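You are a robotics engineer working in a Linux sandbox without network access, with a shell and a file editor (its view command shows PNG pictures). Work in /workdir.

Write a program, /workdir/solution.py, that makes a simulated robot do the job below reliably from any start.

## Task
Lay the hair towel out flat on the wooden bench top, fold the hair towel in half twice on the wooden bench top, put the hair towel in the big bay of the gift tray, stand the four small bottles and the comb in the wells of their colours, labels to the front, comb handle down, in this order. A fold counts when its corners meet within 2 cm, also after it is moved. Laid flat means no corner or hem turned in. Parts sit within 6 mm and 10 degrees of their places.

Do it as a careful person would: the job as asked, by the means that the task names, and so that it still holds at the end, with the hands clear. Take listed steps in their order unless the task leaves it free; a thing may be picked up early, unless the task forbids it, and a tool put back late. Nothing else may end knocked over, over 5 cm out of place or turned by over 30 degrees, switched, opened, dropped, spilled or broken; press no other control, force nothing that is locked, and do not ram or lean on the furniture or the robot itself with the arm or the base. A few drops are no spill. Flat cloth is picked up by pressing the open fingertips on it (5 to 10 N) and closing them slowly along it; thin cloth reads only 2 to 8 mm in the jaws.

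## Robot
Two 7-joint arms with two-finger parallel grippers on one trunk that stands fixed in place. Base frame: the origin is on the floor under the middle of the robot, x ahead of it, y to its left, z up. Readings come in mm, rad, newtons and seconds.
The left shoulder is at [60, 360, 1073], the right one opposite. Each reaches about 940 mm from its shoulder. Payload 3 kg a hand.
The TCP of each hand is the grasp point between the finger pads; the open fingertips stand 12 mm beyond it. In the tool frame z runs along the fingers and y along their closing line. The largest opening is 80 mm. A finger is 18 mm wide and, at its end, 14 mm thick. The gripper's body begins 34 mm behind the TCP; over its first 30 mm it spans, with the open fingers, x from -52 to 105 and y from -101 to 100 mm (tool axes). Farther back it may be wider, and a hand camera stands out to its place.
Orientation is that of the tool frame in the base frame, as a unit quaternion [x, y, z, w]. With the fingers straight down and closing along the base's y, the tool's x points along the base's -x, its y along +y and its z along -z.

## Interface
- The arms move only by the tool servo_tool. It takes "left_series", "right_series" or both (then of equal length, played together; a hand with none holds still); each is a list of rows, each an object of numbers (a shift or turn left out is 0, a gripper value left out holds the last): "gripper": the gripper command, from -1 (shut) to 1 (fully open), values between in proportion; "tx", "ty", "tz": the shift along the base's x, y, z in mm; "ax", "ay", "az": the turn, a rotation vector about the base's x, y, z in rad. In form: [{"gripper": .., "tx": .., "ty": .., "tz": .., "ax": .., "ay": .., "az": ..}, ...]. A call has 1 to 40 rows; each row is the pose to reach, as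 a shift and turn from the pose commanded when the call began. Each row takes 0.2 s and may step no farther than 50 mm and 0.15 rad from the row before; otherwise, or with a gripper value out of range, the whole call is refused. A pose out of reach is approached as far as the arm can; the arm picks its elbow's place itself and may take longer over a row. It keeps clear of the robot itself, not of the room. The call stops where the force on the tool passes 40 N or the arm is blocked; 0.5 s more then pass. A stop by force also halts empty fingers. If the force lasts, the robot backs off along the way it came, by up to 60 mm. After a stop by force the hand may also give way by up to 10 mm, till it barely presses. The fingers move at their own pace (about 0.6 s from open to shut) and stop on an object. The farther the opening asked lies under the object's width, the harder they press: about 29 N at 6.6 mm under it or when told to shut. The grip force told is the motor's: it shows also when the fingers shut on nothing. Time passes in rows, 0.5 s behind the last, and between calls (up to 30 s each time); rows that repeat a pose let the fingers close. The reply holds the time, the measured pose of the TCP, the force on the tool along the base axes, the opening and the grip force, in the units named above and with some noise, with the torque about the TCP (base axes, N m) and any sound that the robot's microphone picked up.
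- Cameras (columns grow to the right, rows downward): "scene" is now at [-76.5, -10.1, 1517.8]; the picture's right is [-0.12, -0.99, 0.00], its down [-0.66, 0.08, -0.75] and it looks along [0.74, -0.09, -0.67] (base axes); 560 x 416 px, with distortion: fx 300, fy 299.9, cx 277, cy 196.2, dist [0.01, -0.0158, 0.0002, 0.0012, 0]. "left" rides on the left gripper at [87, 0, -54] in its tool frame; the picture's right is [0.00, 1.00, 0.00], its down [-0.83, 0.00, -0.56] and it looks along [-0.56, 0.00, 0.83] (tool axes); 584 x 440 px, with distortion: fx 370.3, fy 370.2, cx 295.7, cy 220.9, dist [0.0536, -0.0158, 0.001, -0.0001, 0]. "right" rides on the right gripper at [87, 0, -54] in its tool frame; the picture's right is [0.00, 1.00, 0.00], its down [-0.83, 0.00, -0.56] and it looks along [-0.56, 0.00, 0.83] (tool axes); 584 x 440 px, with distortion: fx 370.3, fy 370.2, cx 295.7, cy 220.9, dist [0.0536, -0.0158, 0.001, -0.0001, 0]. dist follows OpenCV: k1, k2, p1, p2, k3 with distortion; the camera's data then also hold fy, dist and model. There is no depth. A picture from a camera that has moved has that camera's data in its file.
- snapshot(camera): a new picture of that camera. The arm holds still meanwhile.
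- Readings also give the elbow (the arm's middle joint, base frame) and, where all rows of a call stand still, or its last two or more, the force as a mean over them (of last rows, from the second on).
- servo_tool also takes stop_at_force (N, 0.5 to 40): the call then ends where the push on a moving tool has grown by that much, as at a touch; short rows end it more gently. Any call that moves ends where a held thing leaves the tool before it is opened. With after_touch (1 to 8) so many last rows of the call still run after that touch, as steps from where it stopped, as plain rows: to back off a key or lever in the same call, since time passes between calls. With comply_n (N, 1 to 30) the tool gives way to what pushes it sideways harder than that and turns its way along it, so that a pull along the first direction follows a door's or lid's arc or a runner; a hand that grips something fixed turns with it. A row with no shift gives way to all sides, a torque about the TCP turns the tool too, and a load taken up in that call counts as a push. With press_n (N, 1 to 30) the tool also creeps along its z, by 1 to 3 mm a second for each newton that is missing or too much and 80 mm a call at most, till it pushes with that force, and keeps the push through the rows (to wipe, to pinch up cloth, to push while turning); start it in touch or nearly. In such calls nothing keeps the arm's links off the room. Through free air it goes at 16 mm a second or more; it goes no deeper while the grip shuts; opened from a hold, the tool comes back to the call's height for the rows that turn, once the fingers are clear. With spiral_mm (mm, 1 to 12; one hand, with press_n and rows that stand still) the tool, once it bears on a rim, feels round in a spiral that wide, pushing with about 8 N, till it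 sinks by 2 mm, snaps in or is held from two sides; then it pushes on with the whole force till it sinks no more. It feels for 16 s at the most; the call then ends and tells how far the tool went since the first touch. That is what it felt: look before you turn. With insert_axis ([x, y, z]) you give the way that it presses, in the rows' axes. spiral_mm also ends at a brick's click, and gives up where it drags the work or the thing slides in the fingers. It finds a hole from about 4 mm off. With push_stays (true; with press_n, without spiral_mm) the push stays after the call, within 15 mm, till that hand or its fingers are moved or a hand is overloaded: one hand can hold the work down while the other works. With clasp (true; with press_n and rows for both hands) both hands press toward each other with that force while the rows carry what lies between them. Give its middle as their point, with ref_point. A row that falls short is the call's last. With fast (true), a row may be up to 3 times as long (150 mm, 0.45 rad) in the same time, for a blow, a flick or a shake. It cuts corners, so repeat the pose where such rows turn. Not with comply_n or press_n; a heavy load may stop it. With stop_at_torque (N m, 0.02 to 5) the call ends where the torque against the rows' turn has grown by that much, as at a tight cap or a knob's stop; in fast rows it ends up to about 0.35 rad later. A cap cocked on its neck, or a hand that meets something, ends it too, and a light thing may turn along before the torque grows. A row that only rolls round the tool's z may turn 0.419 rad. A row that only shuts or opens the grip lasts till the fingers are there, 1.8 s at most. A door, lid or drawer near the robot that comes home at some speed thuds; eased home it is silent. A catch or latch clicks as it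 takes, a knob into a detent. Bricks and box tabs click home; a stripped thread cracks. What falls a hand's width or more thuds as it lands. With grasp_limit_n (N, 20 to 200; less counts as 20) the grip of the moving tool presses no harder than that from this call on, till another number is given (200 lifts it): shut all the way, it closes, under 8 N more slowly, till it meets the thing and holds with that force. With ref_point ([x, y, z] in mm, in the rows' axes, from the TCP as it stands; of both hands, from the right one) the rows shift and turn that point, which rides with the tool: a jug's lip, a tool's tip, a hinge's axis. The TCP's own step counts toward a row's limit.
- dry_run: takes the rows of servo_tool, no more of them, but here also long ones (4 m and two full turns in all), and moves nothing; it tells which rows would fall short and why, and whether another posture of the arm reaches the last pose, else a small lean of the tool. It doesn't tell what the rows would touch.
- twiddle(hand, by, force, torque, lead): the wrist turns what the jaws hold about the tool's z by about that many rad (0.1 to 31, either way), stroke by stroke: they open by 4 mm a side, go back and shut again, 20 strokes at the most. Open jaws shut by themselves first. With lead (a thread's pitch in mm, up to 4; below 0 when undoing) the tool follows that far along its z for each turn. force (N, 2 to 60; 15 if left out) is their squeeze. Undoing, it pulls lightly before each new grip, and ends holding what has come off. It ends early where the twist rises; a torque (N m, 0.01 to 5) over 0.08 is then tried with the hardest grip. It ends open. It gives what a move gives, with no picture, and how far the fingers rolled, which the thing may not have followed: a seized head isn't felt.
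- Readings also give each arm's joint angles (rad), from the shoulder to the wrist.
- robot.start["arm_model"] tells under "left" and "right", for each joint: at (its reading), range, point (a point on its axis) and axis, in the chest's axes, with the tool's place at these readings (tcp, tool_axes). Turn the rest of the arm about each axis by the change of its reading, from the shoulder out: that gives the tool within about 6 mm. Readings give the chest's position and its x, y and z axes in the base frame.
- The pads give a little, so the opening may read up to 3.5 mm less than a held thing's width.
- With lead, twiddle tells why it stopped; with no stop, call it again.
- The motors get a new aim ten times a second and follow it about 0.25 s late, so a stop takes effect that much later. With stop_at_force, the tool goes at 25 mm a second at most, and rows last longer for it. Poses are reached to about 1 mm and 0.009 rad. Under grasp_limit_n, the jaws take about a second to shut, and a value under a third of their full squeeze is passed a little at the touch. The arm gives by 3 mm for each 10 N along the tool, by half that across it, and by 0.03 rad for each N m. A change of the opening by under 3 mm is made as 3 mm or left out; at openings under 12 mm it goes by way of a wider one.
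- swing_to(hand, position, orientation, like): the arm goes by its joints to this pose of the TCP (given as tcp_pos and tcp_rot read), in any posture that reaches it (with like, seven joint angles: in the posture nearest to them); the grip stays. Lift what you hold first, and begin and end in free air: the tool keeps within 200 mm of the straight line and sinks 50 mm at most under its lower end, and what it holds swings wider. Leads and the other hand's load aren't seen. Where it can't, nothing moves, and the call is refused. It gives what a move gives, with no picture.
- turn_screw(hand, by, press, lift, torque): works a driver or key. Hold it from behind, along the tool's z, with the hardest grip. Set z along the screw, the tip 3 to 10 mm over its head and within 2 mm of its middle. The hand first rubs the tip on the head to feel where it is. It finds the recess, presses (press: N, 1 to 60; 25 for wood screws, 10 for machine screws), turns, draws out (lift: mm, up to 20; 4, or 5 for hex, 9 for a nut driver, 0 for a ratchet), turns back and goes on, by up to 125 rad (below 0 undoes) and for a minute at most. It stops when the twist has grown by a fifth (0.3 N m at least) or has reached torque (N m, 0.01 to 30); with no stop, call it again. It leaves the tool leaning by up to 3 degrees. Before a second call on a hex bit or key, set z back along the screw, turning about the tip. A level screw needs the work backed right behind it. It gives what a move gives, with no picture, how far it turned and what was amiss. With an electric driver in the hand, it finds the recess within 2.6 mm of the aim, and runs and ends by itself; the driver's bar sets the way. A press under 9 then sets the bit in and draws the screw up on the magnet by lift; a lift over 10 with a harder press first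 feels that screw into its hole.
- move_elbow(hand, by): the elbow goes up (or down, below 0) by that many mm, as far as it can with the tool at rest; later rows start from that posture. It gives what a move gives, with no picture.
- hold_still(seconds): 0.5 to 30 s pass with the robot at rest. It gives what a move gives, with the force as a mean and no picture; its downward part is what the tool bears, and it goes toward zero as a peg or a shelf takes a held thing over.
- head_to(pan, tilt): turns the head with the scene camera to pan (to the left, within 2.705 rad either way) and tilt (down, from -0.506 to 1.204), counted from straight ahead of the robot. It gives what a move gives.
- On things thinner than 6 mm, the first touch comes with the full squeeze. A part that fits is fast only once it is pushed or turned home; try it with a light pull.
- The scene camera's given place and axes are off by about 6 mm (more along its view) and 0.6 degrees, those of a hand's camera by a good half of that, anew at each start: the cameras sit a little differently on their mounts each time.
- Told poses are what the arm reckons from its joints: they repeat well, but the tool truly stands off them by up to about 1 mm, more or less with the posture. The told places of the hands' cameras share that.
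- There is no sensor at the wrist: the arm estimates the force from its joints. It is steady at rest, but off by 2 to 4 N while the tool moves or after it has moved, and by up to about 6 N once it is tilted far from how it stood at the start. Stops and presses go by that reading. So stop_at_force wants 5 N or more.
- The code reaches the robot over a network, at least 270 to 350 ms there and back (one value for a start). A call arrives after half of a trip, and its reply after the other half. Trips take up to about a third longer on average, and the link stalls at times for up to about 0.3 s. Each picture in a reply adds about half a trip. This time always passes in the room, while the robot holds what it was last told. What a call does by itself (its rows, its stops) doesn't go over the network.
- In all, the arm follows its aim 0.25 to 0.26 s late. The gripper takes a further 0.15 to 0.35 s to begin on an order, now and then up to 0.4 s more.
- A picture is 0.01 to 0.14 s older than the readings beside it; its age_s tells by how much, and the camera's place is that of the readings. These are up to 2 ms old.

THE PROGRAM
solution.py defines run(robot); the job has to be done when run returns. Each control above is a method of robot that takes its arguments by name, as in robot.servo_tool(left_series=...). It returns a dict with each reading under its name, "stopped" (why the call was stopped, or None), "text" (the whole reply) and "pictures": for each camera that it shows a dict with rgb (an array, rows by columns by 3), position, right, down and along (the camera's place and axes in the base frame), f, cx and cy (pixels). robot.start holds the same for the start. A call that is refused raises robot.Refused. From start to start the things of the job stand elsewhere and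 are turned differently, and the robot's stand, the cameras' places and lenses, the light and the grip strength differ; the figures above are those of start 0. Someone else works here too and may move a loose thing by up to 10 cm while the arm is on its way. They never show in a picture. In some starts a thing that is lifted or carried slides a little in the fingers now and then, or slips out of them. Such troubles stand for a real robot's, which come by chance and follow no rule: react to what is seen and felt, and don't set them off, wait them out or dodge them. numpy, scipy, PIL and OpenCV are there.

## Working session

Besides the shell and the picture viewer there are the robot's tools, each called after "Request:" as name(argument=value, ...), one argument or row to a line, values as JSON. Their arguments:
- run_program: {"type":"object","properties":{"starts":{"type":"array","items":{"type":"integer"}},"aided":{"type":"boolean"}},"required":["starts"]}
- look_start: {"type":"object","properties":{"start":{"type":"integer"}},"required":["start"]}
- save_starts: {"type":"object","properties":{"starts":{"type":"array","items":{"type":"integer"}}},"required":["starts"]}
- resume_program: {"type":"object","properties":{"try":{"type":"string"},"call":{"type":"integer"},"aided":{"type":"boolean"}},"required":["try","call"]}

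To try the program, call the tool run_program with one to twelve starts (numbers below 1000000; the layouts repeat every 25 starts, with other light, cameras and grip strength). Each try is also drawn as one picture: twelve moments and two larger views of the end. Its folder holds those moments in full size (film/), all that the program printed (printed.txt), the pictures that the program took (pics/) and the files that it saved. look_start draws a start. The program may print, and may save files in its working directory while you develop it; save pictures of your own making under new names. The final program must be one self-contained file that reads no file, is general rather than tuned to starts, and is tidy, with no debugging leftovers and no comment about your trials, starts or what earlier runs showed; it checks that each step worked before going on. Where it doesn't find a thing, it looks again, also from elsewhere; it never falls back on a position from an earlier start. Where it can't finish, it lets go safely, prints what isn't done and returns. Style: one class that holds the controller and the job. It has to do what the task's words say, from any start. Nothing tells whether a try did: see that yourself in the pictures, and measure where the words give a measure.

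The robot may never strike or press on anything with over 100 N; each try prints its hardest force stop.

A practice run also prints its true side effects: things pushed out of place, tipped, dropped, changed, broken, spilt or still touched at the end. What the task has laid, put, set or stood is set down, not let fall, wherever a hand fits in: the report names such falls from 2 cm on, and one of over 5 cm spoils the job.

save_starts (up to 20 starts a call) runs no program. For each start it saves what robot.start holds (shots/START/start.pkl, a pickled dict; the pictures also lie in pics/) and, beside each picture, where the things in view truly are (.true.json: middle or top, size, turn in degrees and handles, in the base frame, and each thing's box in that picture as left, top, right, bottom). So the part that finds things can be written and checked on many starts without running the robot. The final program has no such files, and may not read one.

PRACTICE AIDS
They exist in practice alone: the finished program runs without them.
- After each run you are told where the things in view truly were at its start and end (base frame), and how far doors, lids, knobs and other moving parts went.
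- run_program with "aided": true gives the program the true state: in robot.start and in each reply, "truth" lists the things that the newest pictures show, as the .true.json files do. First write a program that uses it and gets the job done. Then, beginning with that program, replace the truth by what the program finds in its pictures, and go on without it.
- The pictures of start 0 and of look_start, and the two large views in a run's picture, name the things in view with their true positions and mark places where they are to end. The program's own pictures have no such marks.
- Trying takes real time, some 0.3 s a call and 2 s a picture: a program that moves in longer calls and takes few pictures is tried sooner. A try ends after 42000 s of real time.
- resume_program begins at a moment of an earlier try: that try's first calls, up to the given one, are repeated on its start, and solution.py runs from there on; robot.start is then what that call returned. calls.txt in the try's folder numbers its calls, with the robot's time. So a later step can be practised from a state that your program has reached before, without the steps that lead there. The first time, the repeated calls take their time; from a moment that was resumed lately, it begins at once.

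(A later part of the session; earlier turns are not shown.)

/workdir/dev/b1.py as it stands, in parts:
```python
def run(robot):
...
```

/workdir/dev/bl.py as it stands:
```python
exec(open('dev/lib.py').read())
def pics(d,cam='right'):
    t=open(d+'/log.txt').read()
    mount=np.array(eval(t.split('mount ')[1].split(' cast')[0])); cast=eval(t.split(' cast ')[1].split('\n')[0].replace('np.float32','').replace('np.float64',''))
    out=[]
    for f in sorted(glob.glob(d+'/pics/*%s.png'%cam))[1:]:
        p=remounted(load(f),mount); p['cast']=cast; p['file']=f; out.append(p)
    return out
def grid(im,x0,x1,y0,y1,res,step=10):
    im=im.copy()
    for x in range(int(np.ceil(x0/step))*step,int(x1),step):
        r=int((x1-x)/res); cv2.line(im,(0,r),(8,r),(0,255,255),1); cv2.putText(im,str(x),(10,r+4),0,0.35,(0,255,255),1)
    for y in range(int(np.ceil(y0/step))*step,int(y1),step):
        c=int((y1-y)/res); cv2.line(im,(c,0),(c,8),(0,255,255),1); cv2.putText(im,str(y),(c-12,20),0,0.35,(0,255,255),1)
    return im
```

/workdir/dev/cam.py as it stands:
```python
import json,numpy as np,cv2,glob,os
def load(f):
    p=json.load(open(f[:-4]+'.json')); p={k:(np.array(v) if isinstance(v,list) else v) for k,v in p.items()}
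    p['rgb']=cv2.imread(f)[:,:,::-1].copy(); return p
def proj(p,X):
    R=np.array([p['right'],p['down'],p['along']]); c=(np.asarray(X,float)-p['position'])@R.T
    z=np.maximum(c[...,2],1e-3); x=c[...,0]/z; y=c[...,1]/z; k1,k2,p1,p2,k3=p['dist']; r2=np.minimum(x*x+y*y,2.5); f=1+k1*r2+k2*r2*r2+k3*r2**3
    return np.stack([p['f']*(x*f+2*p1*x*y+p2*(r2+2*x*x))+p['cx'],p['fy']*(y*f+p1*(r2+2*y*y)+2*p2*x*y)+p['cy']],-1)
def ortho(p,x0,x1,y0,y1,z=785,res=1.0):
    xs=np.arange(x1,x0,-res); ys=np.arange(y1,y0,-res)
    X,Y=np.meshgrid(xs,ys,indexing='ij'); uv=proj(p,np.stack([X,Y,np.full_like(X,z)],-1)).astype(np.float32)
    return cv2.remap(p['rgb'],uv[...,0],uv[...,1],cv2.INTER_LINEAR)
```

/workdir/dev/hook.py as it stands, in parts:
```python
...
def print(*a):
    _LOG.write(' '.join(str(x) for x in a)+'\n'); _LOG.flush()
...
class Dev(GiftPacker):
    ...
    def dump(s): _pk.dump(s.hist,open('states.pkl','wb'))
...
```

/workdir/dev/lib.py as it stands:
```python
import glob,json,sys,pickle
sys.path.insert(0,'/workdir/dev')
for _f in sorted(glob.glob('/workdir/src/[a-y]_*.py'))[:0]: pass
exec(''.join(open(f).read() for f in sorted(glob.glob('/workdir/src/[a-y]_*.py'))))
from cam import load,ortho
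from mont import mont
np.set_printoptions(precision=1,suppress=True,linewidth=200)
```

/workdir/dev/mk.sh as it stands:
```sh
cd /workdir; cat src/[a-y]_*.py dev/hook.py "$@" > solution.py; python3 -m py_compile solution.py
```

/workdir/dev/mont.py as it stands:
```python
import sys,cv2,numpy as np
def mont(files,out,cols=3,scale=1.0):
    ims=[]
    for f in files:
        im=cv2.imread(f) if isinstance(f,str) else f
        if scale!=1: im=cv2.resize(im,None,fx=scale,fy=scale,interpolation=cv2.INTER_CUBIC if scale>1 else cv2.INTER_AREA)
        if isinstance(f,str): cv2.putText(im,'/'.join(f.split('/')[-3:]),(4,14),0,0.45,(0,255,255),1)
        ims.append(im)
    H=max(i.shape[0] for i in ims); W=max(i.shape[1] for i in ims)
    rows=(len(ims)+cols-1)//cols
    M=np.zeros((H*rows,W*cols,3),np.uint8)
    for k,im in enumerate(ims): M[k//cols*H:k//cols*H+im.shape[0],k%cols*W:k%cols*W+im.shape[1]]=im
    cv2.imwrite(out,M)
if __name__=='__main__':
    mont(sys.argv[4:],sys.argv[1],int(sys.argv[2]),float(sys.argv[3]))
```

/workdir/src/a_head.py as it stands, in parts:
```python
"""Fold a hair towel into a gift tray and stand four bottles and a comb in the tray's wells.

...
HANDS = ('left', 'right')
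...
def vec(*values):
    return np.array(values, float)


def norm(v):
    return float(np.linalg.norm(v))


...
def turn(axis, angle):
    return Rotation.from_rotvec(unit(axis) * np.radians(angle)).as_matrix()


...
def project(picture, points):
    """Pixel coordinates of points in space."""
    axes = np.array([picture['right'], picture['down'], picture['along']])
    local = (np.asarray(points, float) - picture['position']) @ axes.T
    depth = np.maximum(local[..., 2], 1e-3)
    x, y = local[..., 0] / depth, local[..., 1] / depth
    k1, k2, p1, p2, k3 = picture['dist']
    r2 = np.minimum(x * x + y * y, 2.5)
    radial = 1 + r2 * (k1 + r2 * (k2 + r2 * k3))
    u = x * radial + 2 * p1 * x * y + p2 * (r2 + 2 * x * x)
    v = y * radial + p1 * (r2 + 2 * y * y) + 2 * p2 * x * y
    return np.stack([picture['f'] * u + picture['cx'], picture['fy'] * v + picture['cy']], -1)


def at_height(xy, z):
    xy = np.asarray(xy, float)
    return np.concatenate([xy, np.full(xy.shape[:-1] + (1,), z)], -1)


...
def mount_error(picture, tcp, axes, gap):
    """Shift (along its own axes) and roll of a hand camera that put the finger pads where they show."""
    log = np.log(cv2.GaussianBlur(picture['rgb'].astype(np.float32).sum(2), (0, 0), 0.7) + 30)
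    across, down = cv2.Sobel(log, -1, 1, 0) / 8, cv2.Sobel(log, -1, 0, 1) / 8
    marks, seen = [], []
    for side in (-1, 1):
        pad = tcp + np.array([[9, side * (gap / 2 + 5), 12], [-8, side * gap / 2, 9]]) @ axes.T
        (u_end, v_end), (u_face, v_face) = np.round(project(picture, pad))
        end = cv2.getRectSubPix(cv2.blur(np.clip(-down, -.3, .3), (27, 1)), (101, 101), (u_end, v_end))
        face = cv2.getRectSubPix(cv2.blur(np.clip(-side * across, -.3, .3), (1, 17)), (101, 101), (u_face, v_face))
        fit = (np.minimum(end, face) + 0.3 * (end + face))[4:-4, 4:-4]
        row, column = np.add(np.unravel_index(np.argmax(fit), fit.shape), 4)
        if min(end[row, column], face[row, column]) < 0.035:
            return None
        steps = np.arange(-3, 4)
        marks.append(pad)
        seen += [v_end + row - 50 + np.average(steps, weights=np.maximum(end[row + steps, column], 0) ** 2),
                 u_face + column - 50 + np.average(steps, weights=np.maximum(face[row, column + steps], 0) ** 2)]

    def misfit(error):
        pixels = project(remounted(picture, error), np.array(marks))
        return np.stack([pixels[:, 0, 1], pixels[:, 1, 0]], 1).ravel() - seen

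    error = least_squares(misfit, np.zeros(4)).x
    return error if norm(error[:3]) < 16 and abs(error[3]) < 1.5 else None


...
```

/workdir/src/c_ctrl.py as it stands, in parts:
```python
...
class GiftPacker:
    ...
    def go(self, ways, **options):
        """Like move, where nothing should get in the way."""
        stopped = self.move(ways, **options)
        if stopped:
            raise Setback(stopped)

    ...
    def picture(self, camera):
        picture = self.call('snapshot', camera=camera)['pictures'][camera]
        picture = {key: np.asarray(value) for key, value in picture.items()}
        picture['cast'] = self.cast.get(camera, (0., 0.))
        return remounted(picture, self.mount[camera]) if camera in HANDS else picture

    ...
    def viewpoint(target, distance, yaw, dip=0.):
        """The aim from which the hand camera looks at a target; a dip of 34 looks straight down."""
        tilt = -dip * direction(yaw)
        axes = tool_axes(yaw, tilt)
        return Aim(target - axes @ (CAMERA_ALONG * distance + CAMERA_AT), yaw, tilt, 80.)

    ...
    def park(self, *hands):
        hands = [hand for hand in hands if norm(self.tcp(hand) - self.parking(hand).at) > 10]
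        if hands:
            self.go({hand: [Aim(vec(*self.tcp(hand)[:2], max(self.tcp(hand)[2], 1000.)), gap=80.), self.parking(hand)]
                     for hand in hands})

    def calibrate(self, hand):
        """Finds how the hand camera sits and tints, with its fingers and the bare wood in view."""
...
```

View /tmp/m.png

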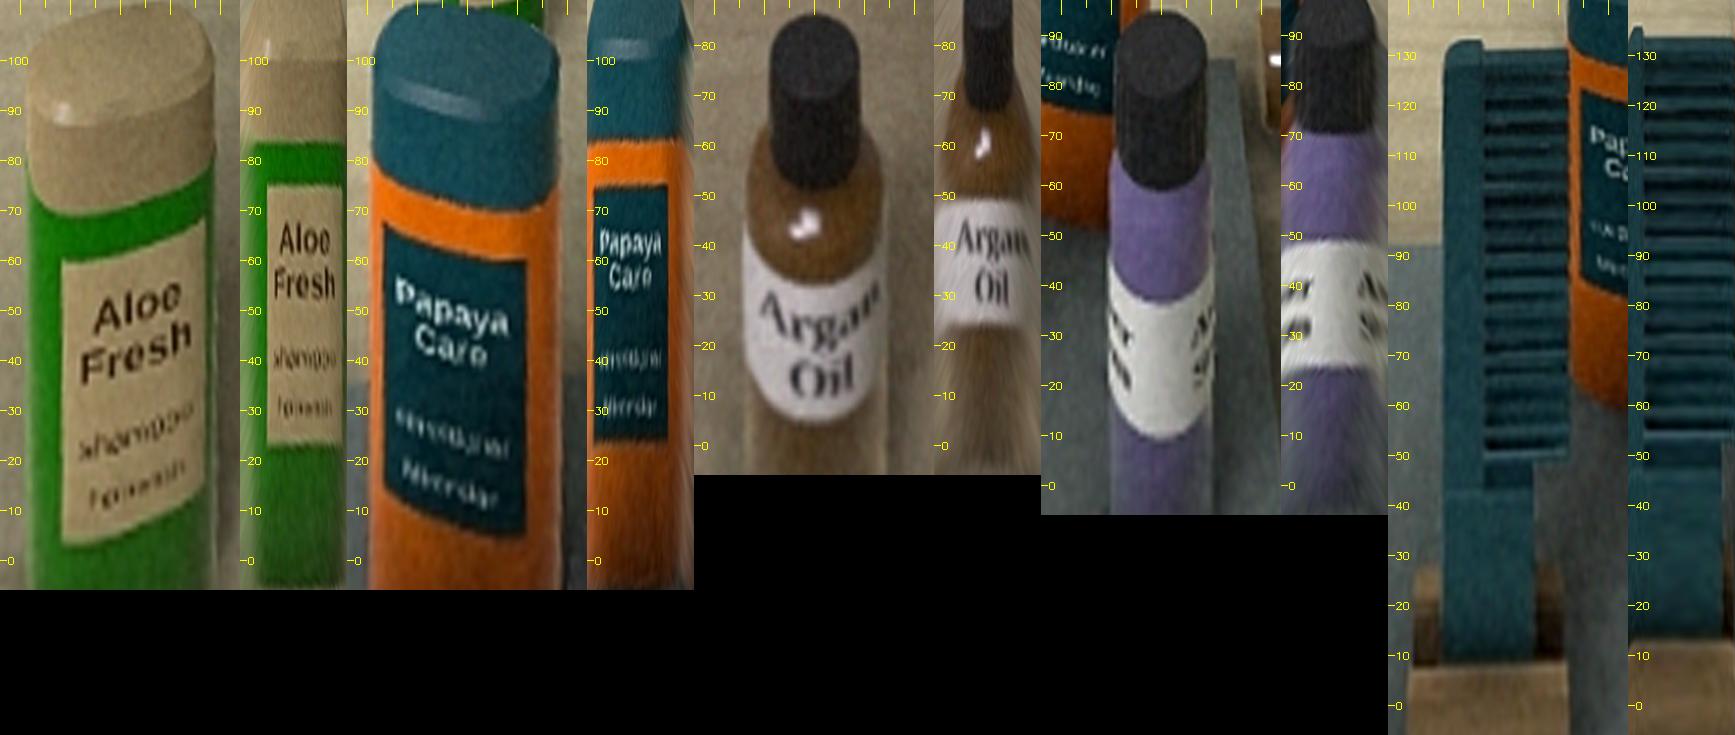

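View /tmp/m2.png

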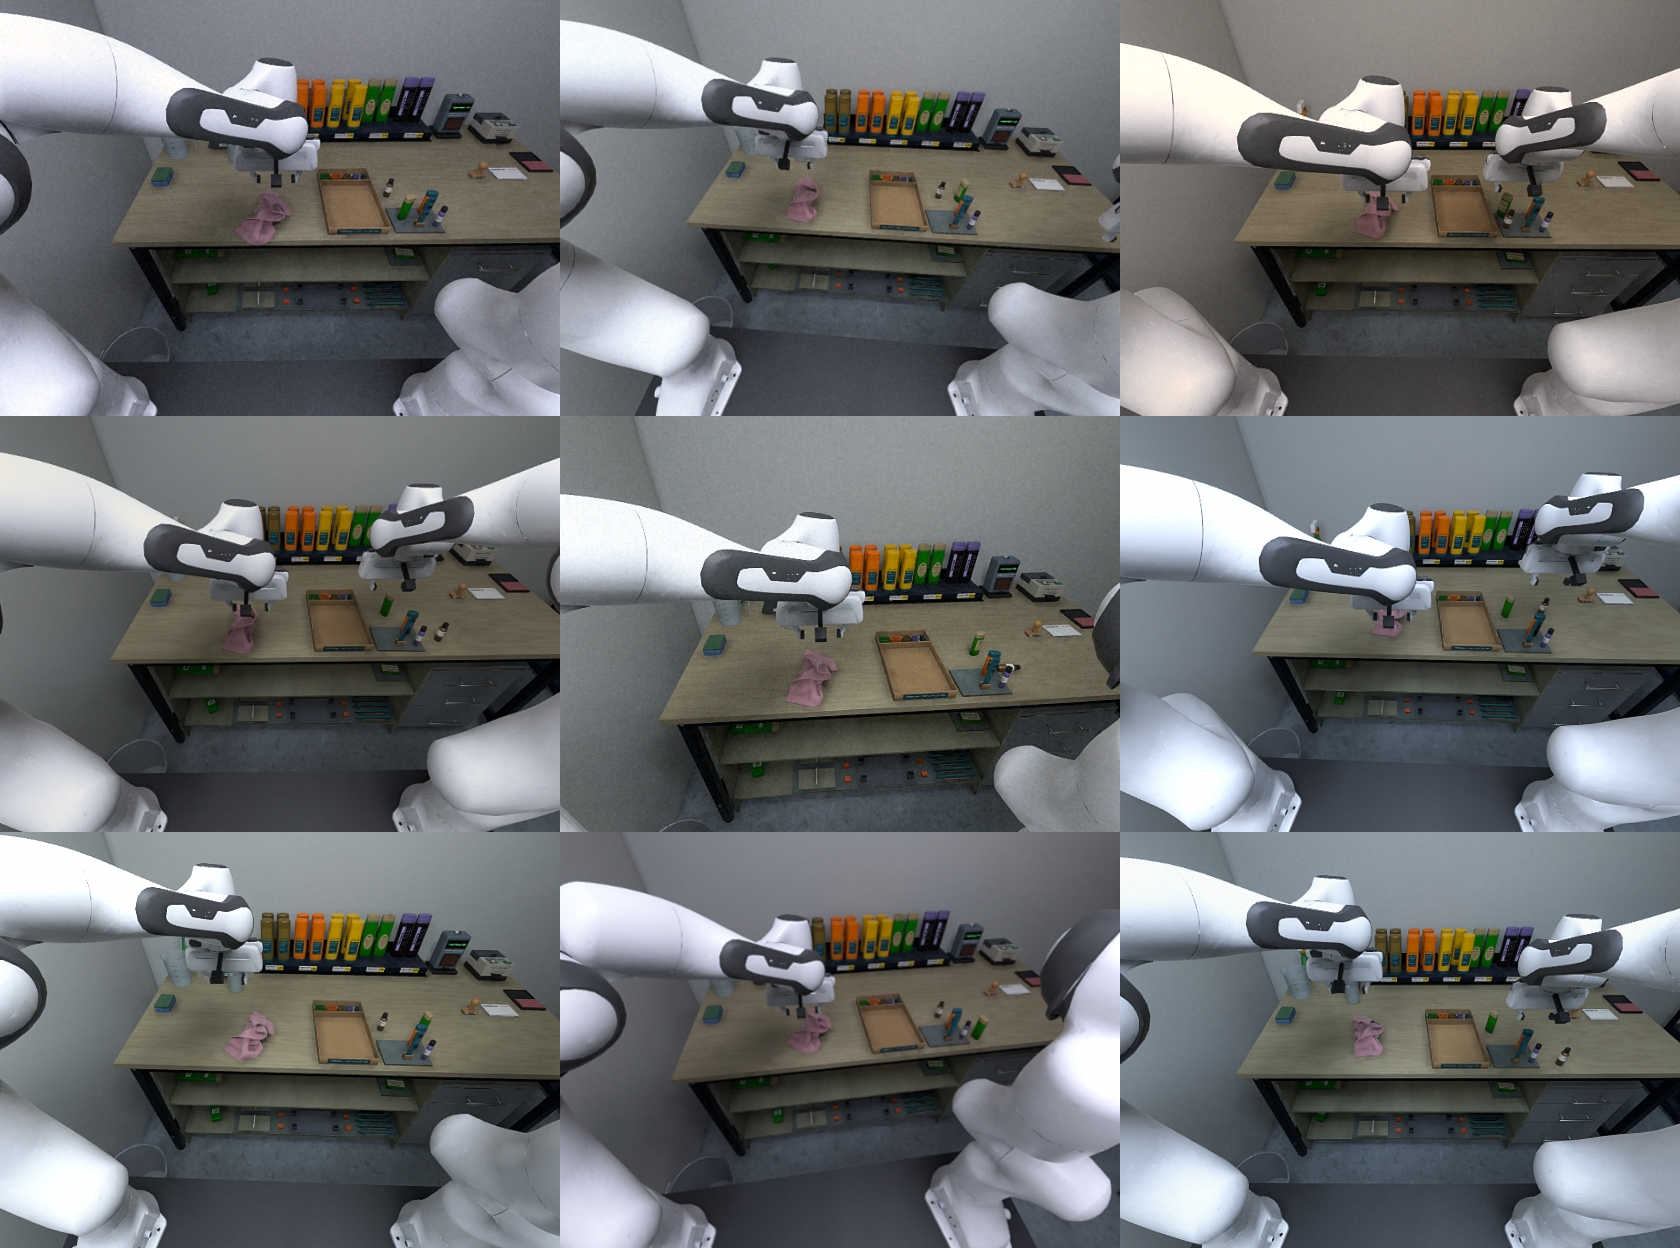

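```bash
cd /workdir && cat > dev/t.py <<'E'
exec(open('dev/bl.py').read())
def oval(depth,width,n,count=48):
    th=np.linspace(0,2*np.pi,count,endpoint=False); c,s=np.cos(th),np.sin(th)
    return np.stack([depth/2*np.sign(c)*np.abs(c)**(2/n),width/2*np.sign(s)*np.abs(s)**(2/n)],1)
def loop(xy,step):
    xy=np.vstack([xy,xy[:1]]); run=np.r_[0,np.cumsum(np.linalg.norm(np.diff(xy,axis=0),axis=1))]
    s=np.arange(step/2,run[-1],step)
    f=lambda s:np.stack([np.interp(s,run,xy[:,k]) for k in (0,1)],1)
    return np.stack([f(s),f(s+0.2)],1)
def edge_fit(views,place,scales,reach=8.):
    offsets=np.arange(-reach,reach+.1,.5); S=[];J=[]
    zero=np.zeros(len(scales))
    for pic,pts in views:
        uv=place(zero,pic,pts); t=uv[:,1]-uv[:,0]; n=t[:,::-1]*(1,-1)/np.linalg.norm(t,axis=1)[:,None]
        h,w=pic['rgb'].shape[:2]; ok=(uv[:,0]>reach).all(1)&(uv[:,0]<(w-reach,h-reach)).all(1)&~((uv[:,0,1]>330)&(abs(uv[:,0,0]-295)>90))
        J.append(np.stack([((place(d,pic,pts)-uv)[:,0]*n).sum(1)*10 for d in np.diag(scales)/10],1)[ok])
        at=(uv[:,:1]+offsets[:,None]*n[:,None]).astype(np.float32)
        prof=cv2.remap(cv2.GaussianBlur(pic['rgb'].astype(np.float32),(0,0),0.6),at[...,0],at[...,1],cv2.INTER_CUBIC)[ok]
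        S.append((np.gradient(prof,0.5,axis=1)**2).sum(2)/(prof.mean((1,2))[:,None]+20)**2)
    S=np.vstack(S);J=np.vstack(J); p=zero
    for spread in np.r_[np.geomspace(reach/2,1,12),np.ones(10)]:
        w=S*np.exp(-((offsets-(J@p)[:,None])/spread)**2/2); tot=w.sum(1)+1e-9
        tg=w@offsets/tot; tr=tot/(tot+0.02*spread)
        p=np.linalg.solve(J.T@(J*tr[:,None])+np.eye(len(p)),J.T@(tr*tg))
    return p*scales,tr.mean(),np.sqrt(np.average((tg-J@p)**2,weights=tr))
def rem6(p,e):
    A=np.array([p['right'],p['down'],p['along']]); B=Rotation.from_rotvec(np.radians(e[3:])@A).apply(A)
    return {**p,'position':p['position']+e[:3]@A,'right':B[0],'down':B[1],'along':B[2]}
W=[(75.5,28,42,3),(26.5,28,42,3),(-17.5,32.5,32.5,2),(-52.3,24,24,2),(-86.5,22,9.5,12)]
def model():
    P=[];I=[]
    for a,b in ((167.5,105),(163.5,101)):
        q=loop(np.array([[a,b],[-a,b],[-a,-b],[a,-b]]),6); P.append(at_height(q,816.)); I+=[0]*len(q)
    for k,(y,d,w,n) in enumerate(W):
        for g in (0,4.6):
            q=loop(oval(d+g,w+g,n),4)+(127,y); P.append(at_height(q,808.)); I+=[k+1]*len(q)
    return np.vstack(P),np.array(I)
if __name__=='__main__':
  for st in (4,7,22):
    d='runs/030_start%d'%st; seen=json.load(open(d+'/seen.json')); P=pics(d); c=vec(*seen['gift tray']['centre'][:2],0)
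    M,I=model()
    mount=np.array(eval(open(d+'/log.txt').read().split('mount ')[1].split(' cast')[0])); print(st,mount)
    e=np.zeros(6+12)
    def place(q,pic,pts):
        q=q+e; off=np.vstack([[0,0,0],np.c_[q[6:16].reshape(5,2),np.full(5,q[16])]])[I][:,None]+(I==0)[:,None,None]*vec(0,0,q[17])
        return project(rem6(pic,q[:6]),pts+off+c)
    for r in (8,4,3):
        q,t,rms=edge_fit([(p,M) for p in P[1:]],place,np.r_[3,3,3,.5,.5,.5,np.ones(12)*2],r); e=e+q
    print(np.round(e[:6],2).tolist(),e[6:],t,rms)
    ims=[]
    for p in P[1:7]:
        im=cv2.resize(p['rgb'][:,:,::-1],None,fx=1,fy=1)
        for u,v in place(e*0,p,M)[:,0]: 
            if 0<=u<583 and 0<=v<439: im[int(v+.5),int(u+.5)]=(0,255,255)
        ims.append(im)
  mont(ims,'/tmp/m.png',3,1)
E
python3 dev/t.py; cp dev/t.py dev/cal.py
```

```text
4 [-4.8 -4.4  0.9  0.6]
[-0.3, 2.0, 4.68, 0.28, 0.3, -0.12] [ 1.7  0.1  1.9  0.3  1.5  0.2  1.9  0.5  1.8  0.5 -3.5 -4. ] 0.799457937198097 0.5578591160731156
7 [ 0.9 -4.4 -2.  -0. ]
[-1.01, 2.18, 0.44, -0.2, 0.37, 0.11] [ 1.6  0.1  1.9  0.5  1.3  0.4  1.5  0.5  1.4  0.8 -1.  -1.3] 0.8304792017689347 0.5439898339551191
22 [ 4.4 -1.3 -3.5 -0.1]
[0.41, 2.8, 2.57, -0.19, -0.09, 0.07] [ 2.   1.1  2.3  1.2  2.   1.   2.1  0.9  2.2  1.  -1.2 -1.2] 0.856661566310887 0.5957723314783107
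```

```bash
cd /workdir && cat > dev/t.py <<'E'
exec(open('dev/lib.py').read())
E={}
for f in glob.glob('runs/*/states.pkl'):
    h=pickle.load(open(f,'rb')); st=int(f.split('start')[1].split('/')[0])
    for k,v in h[-1][2]['mount'].items():
        if norm(v): E[st,k]=v
A=np.array(list(E.values())); print(len(A),A.mean(0),A.std(0))
# pad-based on all start pictures
B=[]
for s in range(27):
    d=pickle.load(open('shots/%d/start.pkl'%s,'rb'))
    for h in HANDS:
        p={k:np.asarray(v) for k,v in d['pictures'][h].items()}
        e=mount_error(p,np.array(d[h+'_tcp_pos']),Rotation.from_quat(d[h+'_tcp_rot']).as_matrix(),d[h+'_width'])
        if e is not None: B.append(e)
B=np.array(B); np.set_printoptions(precision=2); print(len(B),B.mean(0),B.std(0),np.linalg.norm(B[:,:3]-B[:,:3].mean(0),axis=1))
E
python3 dev/t.py
```

```text
29 [-0.9 -2.1 -0.9  0. ] [2.3 2.1 5.4 0.2]
40 [-0.31 -0.99  0.88  0.03] [2.13 2.61 4.31 0.24] [ 1.2   8.15  6.4   2.66  3.01  5.51  3.73  6.83  5.8   6.6   2.3   5.77  4.07  7.04  1.21  4.23  2.47  2.31 14.5   3.32  5.66  3.94  1.39  4.64  4.72  4.28  3.19  5.61  5.5   4.49  4.87  1.77  4.88
 13.62  3.71  1.4   4.73  6.96  3.6   2.79]
```

```bash
cd /workdir && cat > dev/t.py <<'E'
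__name__='x'
exec(open('dev/cal.py').read())
np.set_printoptions(precision=2)
for st in (4,7,22):
    d='runs/030_start%d'%st; seen=json.load(open(d+'/seen.json')); P=pics(d); c=vec(*seen['gift tray']['centre'][:2],0)
    M,I=model(); M=M+(I>0)[:,None,None]*vec(1.8,0.4,0)
    for sel in (P[1:],[P[1],P[2],P[5],P[6]],[P[1],P[2]]):
      e=np.zeros(9)
      def place(q,pic,pts):
        q=q+e
        return project(rem6(pic,q[:6]),pts@turn((0,0,1),q[8]).T+c+vec(q[6],q[7],0))
      for r in (8,4,3):
        q,t,rms=edge_fit([(p,M) for p in sel],place,np.r_[1.5,1.5,2,.4,.4,.3,10,10,3],r); e=e+q
      print(st,len(sel),e[:6],e[6:],'%.2f %.2f'%(t,rms))
E
python3 dev/t.py
```

```text
4 11 [-0.68  3.52  1.47  0.23  0.28 -0.08] [ 0.15 -0.6   0.05] 0.80 0.55
4 4 [ 0.47  3.03  1.17  0.19  0.15 -0.3 ] [-0.09 -0.19  0.13] 0.82 0.47
4 2 [ 0.01  0.11 -0.11  0.16  0.17 -0.33] [-3.16 -0.44  0.09] 0.78 0.45
7 11 [ 0.3   1.53 -1.16 -0.31  0.33  0.06] [-0.99  1.12  0.05] 0.83 0.54
7 4 [ 0.25  1.6  -1.26 -0.29  0.3   0.06] [-0.92  1.07 -0.  ] 0.84 0.47
7 2 [ 0.19  0.   -1.97 -0.38  0.3  -0.06] [-2.21  0.93  0.02] 0.81 0.47
22 11 [-0.14  2.52  1.63 -0.27 -0.01  0.06] [-0.32  0.2   0.11] 0.85 0.59
22 4 [-0.11  2.13  1.56 -0.3  -0.01  0.06] [-0.46  0.39  0.08] 0.87 0.53
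22 2 [ 0.12  0.1   0.69 -0.37 -0.07 -0.09] [-2.32  0.19  0.15] 0.83 0.55
```

```bash
cd /workdir && python3 - <<'E'
p='src/a_head.py'; s=open(p).read()
s=s.replace("[[9, side * (gap / 2 + 5), 12], [-8","[[7.5, side * (gap / 2 + 5), 10.5], [-8")
open(p,'w').write(s)
E
cat > dev/b1.py <<'E'
def run(robot):
    j=Dev(robot)
    for t in robot.start.get('truth',[]): j.seen[t['name']]=t
    y0=j.seen['wooden bench top']['top'][1]; j.lane=y0+15
    j.park('left','right'); j.picture('scene'); j.calibrate('right')
    print('mount',j.mount['right'].tolist(),'cast',j.cast['right'])
    def look(x,y,z,d,yaw,dip):
        try: j.go({'right':j.viewpoint(vec(x,y0+y,z),d,yaw,dip)},rest=1); j.picture('right')
        except Setback as e: print(e)
    look(730,-90,800,400,0,10)
    look(760,-90,800,330,90,0)
    look(800,-90,800,300,-50,0)
    look(825,-90,805,230,0,10)
    look(650,-350,800,480,0,15)
    look(650,-350,820,430,70,0)
    for n in ('mini shampoo','hair oil','hair serum'):
        c=j.seen[n]['centre']
        for yaw in (-20,70): look(c[0],c[1]-y0,c[2]+10,260,yaw,-5)
    import json; json.dump(j.seen,open('seen.json','w'))
E
sh dev/mk.sh dev/b1.py
```

```text
(no output)
```

Request:
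run_program(
  starts=[3,10,12,32,47,16,18,24],
  aided=true,
)

```text
start 3: the program ran to its end; ended at 55 s after 28 calls; force stops 0; side effects: none; picture: runs/031_start3/film.png
truly, at the start (base frame, mm): hair towel middle [704.0, 199.0, 810.0], its own corners [[799.0, 265.0, 783.0], [688.0, 172.0, 784.0], [593.0, 249.0, 783.0], [826.0, 199.0, 788.0]], 19% lying open; wooden bench top top [770.0, -50.0, 780.0], turned -90.0 degrees; big bay of the gift tray top [667.0, -140.0, 784.0], turned -90.0 degrees; mini shampoo middle [725.0, -377.0, 833.0], turned 123.0 degrees; mini conditioner middle [628.0, -395.0, 841.0], turned -105.0 degrees; hair oil middle [562.0, -492.0, 821.0], turned -17.0 degrees; hair serum middle [568.0, -415.0, 833.0], turned -90.0 degrees; comb middle [568.0, -359.0, 855.0], turned -90.0 degrees; kit board middle [600.0, -355.0, 795.0], turned -90.0 degrees; gift tray middle [705.0, -140.0, 798.0], turned -90.0 degrees
truly, at the end (base frame, mm): hair towel middle [704.0, 199.0, 810.0], its own corners [[799.0, 265.0, 783.0], [688.0, 172.0, 784.0], [593.0, 249.0, 783.0], [826.0, 199.0, 788.0]], 19% lying open; wooden bench top top [770.0, -50.0, 780.0], turned -90.0 degrees; big bay of the gift tray top [667.0, -140.0, 784.0], turned -90.0 degrees; mini shampoo middle [725.0, -377.0, 833.0], turned 123.0 degrees; mini conditioner middle [628.0, -395.0, 841.0], turned -105.0 degrees; hair oil middle [562.0, -492.0, 821.0], turned -17.0 degrees; hair serum middle [568.0, -415.0, 833.0], turned -90.0 degrees; comb middle [568.0, -359.0, 855.0], turned -90.0 degrees; kit board middle [600.0, -355.0, 795.0], turned -90.0 degrees; gift tray middle [705.0, -140.0, 798.0], turned -90.0 degrees
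truly, parts that move: flip lid turns from 0 (shut) to 165 (open) degrees: 0 at the start, 0 to 0 on the way, 0 at the end; flip lid turns from 0 (shut) to 165 (open) degrees: 0 at the start, 0 to 0 on the way, 0 at the end

start 10: the program ran to its end; ended at 56 s after 28 calls; force stops 0; side effects: none; picture: runs/031_start10/film.png
truly, at the start (base frame, mm): hair towel middle [636.0, 122.0, 810.0], its own corners [[750.0, 140.0, 783.0], [610.0, 101.0, 783.0], [573.0, 233.0, 783.0], [645.0, 46.0, 785.0]], 21% lying open; wooden bench top top [770.0, -150.0, 780.0], turned -90.0 degrees; big bay of the gift tray top [667.0, -240.0, 784.0], turned -90.0 degrees; mini shampoo middle [642.0, -385.0, 841.0], turned -7.0 degrees; mini conditioner middle [628.0, -495.0, 841.0], turned -105.0 degrees; hair oil middle [744.0, -498.0, 821.0], turned -136.0 degrees; hair serum middle [568.0, -515.0, 833.0], turned -90.0 degrees; comb middle [568.0, -459.0, 855.0], turned -90.0 degrees; kit board middle [600.0, -455.0, 795.0], turned -90.0 degrees; gift tray middle [705.0, -240.0, 798.0], turned -90.0 degrees
truly, at the end (base frame, mm): hair towel middle [636.0, 122.0, 810.0], its own corners [[750.0, 140.0, 783.0], [610.0, 101.0, 783.0], [573.0, 233.0, 783.0], [645.0, 46.0, 785.0]], 21% lying open; wooden bench top top [770.0, -150.0, 780.0], turned -90.0 degrees; big bay of the gift tray top [667.0, -240.0, 784.0], turned -90.0 degrees; mini shampoo middle [642.0, -385.0, 841.0], turned -7.0 degrees; mini conditioner middle [628.0, -495.0, 841.0], turned -105.0 degrees; hair oil middle [744.0, -498.0, 821.0], turned -136.0 degrees; hair serum middle [568.0, -515.0, 833.0], turned -90.0 degrees; comb middle [568.0, -459.0, 855.0], turned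 -90.0 degrees; kit board middle [600.0, -455.0, 795.0], turned -90.0 degrees; rubber stamp middle [850.0, -820.0, 819.0], turned -90.0 degrees; gift tray middle [705.0, -240.0, 798.0], turned -90.0 degrees
truly, parts that move: flip lid turns from 0 (shut) to 165 (open) degrees: 0 at the start, 0 to 0 on the way, 0 at the end

start 12: the program ran to its end; ended at 54 s after 28 calls; force stops 0; side effects: none; picture: runs/031_start12/film.png
truly, at the start (base frame, mm): hair towel middle [694.0, 206.0, 809.0], its own corners [[791.0, 265.0, 783.0], [675.0, 179.0, 783.0], [582.0, 262.0, 783.0], [820.0, 197.0, 790.0]], 19% lying open; wooden bench top top [770.0, -50.0, 780.0], turned -90.0 degrees; big bay of the gift tray top [667.0, -140.0, 784.0], turned -90.0 degrees; mini shampoo middle [721.0, -360.0, 833.0], turned -141.0 degrees; mini conditioner middle [628.0, -395.0, 841.0], turned -105.0 degrees; hair oil middle [616.0, -285.0, 829.0], turned 165.0 degrees; hair serum middle [568.0, -415.0, 833.0], turned -90.0 degrees; comb middle [568.0, -359.0, 855.0], turned -90.0 degrees; kit board middle [600.0, -355.0, 795.0], turned -90.0 degrees; gift tray middle [705.0, -140.0, 798.0], turned -90.0 degrees
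truly, at the end (base frame, mm): hair towel middle [694.0, 206.0, 809.0], its own corners [[791.0, 265.0, 783.0], [675.0, 179.0, 783.0], [582.0, 262.0, 783.0], [820.0, 197.0, 790.0]], 19% lying open; wooden bench top top [770.0, -50.0, 780.0], turned -90.0 degrees; big bay of the gift tray top [667.0, -140.0, 784.0], turned -90.0 degrees; mini shampoo middle [721.0, -360.0, 833.0], turned -141.0 degrees; mini conditioner middle [628.0, -395.0, 841.0], turned -105.0 degrees; hair oil middle [616.0, -285.0, 829.0], turned 165.0 degrees; hair serum middle [568.0, -415.0, 833.0], turned -90.0 degrees; comb middle [568.0, -359.0, 855.0], turned -90.0 degrees; kit board middle [600.0, -355.0, 795.0], turned -90.0 degrees; gift tray middle [705.0, -140.0, 798.0], turned -90.0 degrees

start 32: the program ran to its end; ended at 54 s after 28 calls; force stops 0; side effects: none; picture: runs/031_start32/film.png
truly, at the start (base frame, mm): hair towel middle [720.0, 80.0, 810.0], its own corners [[822.0, 130.0, 783.0], [700.0, 52.0, 783.0], [613.0, 145.0, 783.0], [844.0, 68.0, 787.0]], 19% lying open; wooden bench top top [770.0, -150.0, 780.0], turned -90.0 degrees; big bay of the gift tray top [667.0, -240.0, 784.0], turned -90.0 degrees; mini shampoo middle [641.0, -613.0, 798.0], turned 2.0 degrees; mini conditioner middle [624.0, -493.0, 841.0], turned -105.0 degrees; hair oil middle [734.0, -442.0, 821.0], turned -175.0 degrees; hair serum middle [564.0, -512.0, 833.0], turned -90.0 degrees; comb middle [564.0, -456.0, 855.0], turned -90.0 degrees; kit board middle [596.0, -452.0, 795.0], turned -90.0 degrees; gift tray middle [705.0, -240.0, 798.0], turned -90.0 degrees
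truly, at the end (base frame, mm): hair towel middle [720.0, 80.0, 810.0], its own corners [[822.0, 130.0, 783.0], [700.0, 52.0, 783.0], [613.0, 145.0, 783.0], [844.0, 68.0, 787.0]], 19% lying open; wooden bench top top [770.0, -150.0, 780.0], turned -90.0 degrees; big bay of the gift tray top [667.0, -240.0, 784.0], turned -90.0 degrees; mini shampoo middle [641.0, -613.0, 798.0], turned 2.0 degrees; mini conditioner middle [624.0, -493.0, 841.0], turned -105.0 degrees; hair oil middle [734.0, -442.0, 821.0], turned -175.0 degrees; hair serum middle [564.0, -512.0, 833.0], turned -90.0 degrees; comb middle [564.0, -456.0, 855.0], turned -90.0 degrees; kit board middle [596.0, -452.0, 795.0], turned -90.0 degrees; rubber stamp middle [850.0, -820.0, 819.0], turned -90.0 degrees; gift tray middle [705.0, -240.0, 798.0], turned -90.0 degrees

start 47: the program ran to its end; ended at 56 s after 28 calls; force stops 0; side effects: none; picture: runs/031_start47/film.png
truly, at the start (base frame, mm): hair towel middle [653.0, 25.0, 808.0], its own corners [[765.0, 58.0, 783.0], [631.0, 9.0, 785.0], [557.0, 118.0, 784.0], [688.0, -64.0, 783.0]], 21% lying open; wooden bench top top [770.0, -250.0, 780.0], turned -90.0 degrees; big bay of the gift tray top [667.0, -340.0, 784.0], turned -90.0 degrees; mini shampoo middle [747.0, -607.0, 833.0], turned -76.0 degrees; mini conditioner middle [628.0, -595.0, 841.0], turned -105.0 degrees; hair oil middle [651.0, -688.0, 794.0], turned 180.0 degrees; hair serum middle [568.0, -615.0, 833.0], turned -90.0 degrees; comb middle [568.0, -559.0, 855.0], turned -90.0 degrees
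truly, at the end (base frame, mm): hair towel middle [653.0, 25.0, 808.0], its own corners [[765.0, 58.0, 783.0], [631.0, 9.0, 785.0], [557.0, 118.0, 784.0], [688.0, -64.0, 783.0]], 21% lying open; wooden bench top top [770.0, -250.0, 780.0], turned -90.0 degrees; big bay of the gift tray top [667.0, -340.0, 784.0], turned -90.0 degrees; mini shampoo middle [747.0, -607.0, 833.0], turned -76.0 degrees; mini conditioner middle [628.0, -595.0, 841.0], turned -105.0 degrees; hair oil middle [651.0, -688.0, 794.0], turned 180.0 degrees; hair serum middle [568.0, -615.0, 833.0], turned -90.0 degrees; comb middle [568.0, -559.0, 855.0], turned -90.0 degrees; kit board middle [600.0, -555.0, 795.0], turned -90.0 degrees; rubber stamp middle [850.0, -920.0, 819.0], turned -90.0 degrees; gift tray middle [705.0, -340.0, 798.0], turned -90.0 degrees

start 16: the program ran to its end; ended at 53 s after 28 calls; force stops 0; side effects: none; picture: runs/031_start16/film.png
truly, at the start (base frame, mm): hair towel middle [608.0, 13.0, 807.0], its own corners [[725.0, 25.0, 783.0], [593.0, -13.0, 783.0], [544.0, 126.0, 783.0], [613.0, -69.0, 783.0]], 21% lying open; wooden bench top top [770.0, -250.0, 780.0], turned -90.0 degrees; big bay of the gift tray top [667.0, -340.0, 784.0], turned -90.0 degrees; mini shampoo middle [530.0, -692.0, 833.0], turned -96.0 degrees; mini conditioner middle [628.0, -595.0, 841.0], turned -105.0 degrees; hair oil middle [706.0, -656.0, 821.0], turned 38.0 degrees; hair serum middle [568.0, -615.0, 833.0], turned -90.0 degrees; comb middle [568.0, -559.0, 855.0], turned -90.0 degrees
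truly, at the end (base frame, mm): hair towel middle [608.0, 13.0, 807.0], its own corners [[725.0, 25.0, 783.0], [593.0, -13.0, 783.0], [544.0, 126.0, 783.0], [613.0, -69.0, 783.0]], 21% lying open; wooden bench top top [770.0, -250.0, 780.0], turned -90.0 degrees; big bay of the gift tray top [667.0, -340.0, 784.0], turned -90.0 degrees; mini shampoo middle [530.0, -692.0, 833.0], turned -96.0 degrees; mini conditioner middle [628.0, -595.0, 841.0], turned -105.0 degrees; hair oil middle [706.0, -656.0, 821.0], turned 38.0 degrees; hair serum middle [568.0, -615.0, 833.0], turned -90.0 degrees; comb middle [568.0, -559.0, 855.0], turned -90.0 degrees; kit board middle [600.0, -555.0, 795.0], turned -90.0 degrees; rubber stamp middle [850.0, -920.0, 819.0], turned -90.0 degrees; gift tray middle [705.0, -340.0, 798.0], turned -90.0 degrees

start 18: the program ran to its end; ended at 54 s after 28 calls; force stops 0; side effects: none; picture: runs/031_start18/film.png
truly, at the start (base frame, mm): hair towel middle [622.0, 26.0, 808.0], its own corners [[739.0, 37.0, 783.0], [599.0, 4.0, 783.0], [558.0, 138.0, 783.0], [627.0, -63.0, 783.0]], 22% lying open; wooden bench top top [770.0, -200.0, 780.0], turned -90.0 degrees; big bay of the gift tray top [667.0, -290.0, 784.0], turned -90.0 degrees; mini shampoo middle [606.0, -461.0, 841.0], turned 112.0 degrees; mini conditioner middle [628.0, -545.0, 841.0], turned -105.0 degrees; hair oil middle [735.0, -446.0, 821.0], turned -96.0 degrees; hair serum middle [568.0, -565.0, 833.0], turned -90.0 degrees; comb middle [568.0, -509.0, 855.0], turned -90.0 degrees
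truly, at the end (base frame, mm): hair towel middle [622.0, 26.0, 808.0], its own corners [[739.0, 37.0, 783.0], [599.0, 4.0, 783.0], [558.0, 138.0, 783.0], [627.0, -63.0, 783.0]], 22% lying open; wooden bench top top [770.0, -200.0, 780.0], turned -90.0 degrees; big bay of the gift tray top [667.0, -290.0, 784.0], turned -90.0 degrees; mini shampoo middle [606.0, -461.0, 841.0], turned 112.0 degrees; mini conditioner middle [628.0, -545.0, 841.0], turned -105.0 degrees; hair oil middle [735.0, -446.0, 821.0], turned -96.0 degrees; hair serum middle [568.0, -565.0, 833.0], turned -90.0 degrees; comb middle [568.0, -509.0, 855.0], turned -90.0 degrees; kit board middle [600.0, -505.0, 795.0], turned -90.0 degrees; rubber stamp middle [850.0, -870.0, 819.0], turned -90.0 degrees; gift tray middle [705.0, -290.0, 798.0], turned -90.0 degrees

start 24: the program ran to its end; ended at 54 s after 28 calls; force stops 0; side effects: none; picture: runs/031_start24/film.png
truly, at the start (base frame, mm): hair towel middle [665.0, 109.0, 808.0], its own corners [[778.0, 129.0, 783.0], [646.0, 93.0, 783.0], [593.0, 216.0, 784.0], [675.0, 30.0, 783.0]], 21% lying open; wooden bench top top [770.0, -150.0, 780.0], turned -90.0 degrees; big bay of the gift tray top [667.0, -240.0, 784.0], turned -90.0 degrees; mini shampoo middle [707.0, -552.0, 833.0], turned 12.0 degrees; mini conditioner middle [628.0, -495.0, 841.0], turned -105.0 degrees; hair oil middle [728.0, -403.0, 821.0], turned -63.0 degrees; hair serum middle [568.0, -515.0, 833.0], turned -90.0 degrees; comb middle [568.0, -459.0, 855.0], turned -90.0 degrees
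truly, at the end (base frame, mm): hair towel middle [665.0, 109.0, 808.0], its own corners [[778.0, 129.0, 783.0], [646.0, 93.0, 783.0], [593.0, 216.0, 784.0], [675.0, 30.0, 783.0]], 21% lying open; wooden bench top top [770.0, -150.0, 780.0], turned -90.0 degrees; big bay of the gift tray top [667.0, -240.0, 784.0], turned -90.0 degrees; mini shampoo middle [707.0, -552.0, 833.0], turned 12.0 degrees; mini conditioner middle [628.0, -495.0, 841.0], turned -105.0 degrees; hair oil middle [728.0, -403.0, 821.0], turned -63.0 degrees; hair serum middle [568.0, -515.0, 833.0], turned -90.0 degrees; comb middle [568.0, -459.0, 855.0], turned -90.0 degrees; kit board middle [600.0, -455.0, 795.0], turned -90.0 degrees; rubber stamp middle [850.0, -820.0, 819.0], turned -90.0 degrees; gift tray middle [705.0, -240.0, 798.0], turned -90.0 degrees
truly, parts that move: flip lid turns from 0 (shut) to 165 (open) degrees: 0 at the start, 0 to 0 on the way, 0 at the end; flip lid turns from 0 (shut) to 165 (open) degrees: 0 at the start, 0 to 0 on the way, 0 at the end
```

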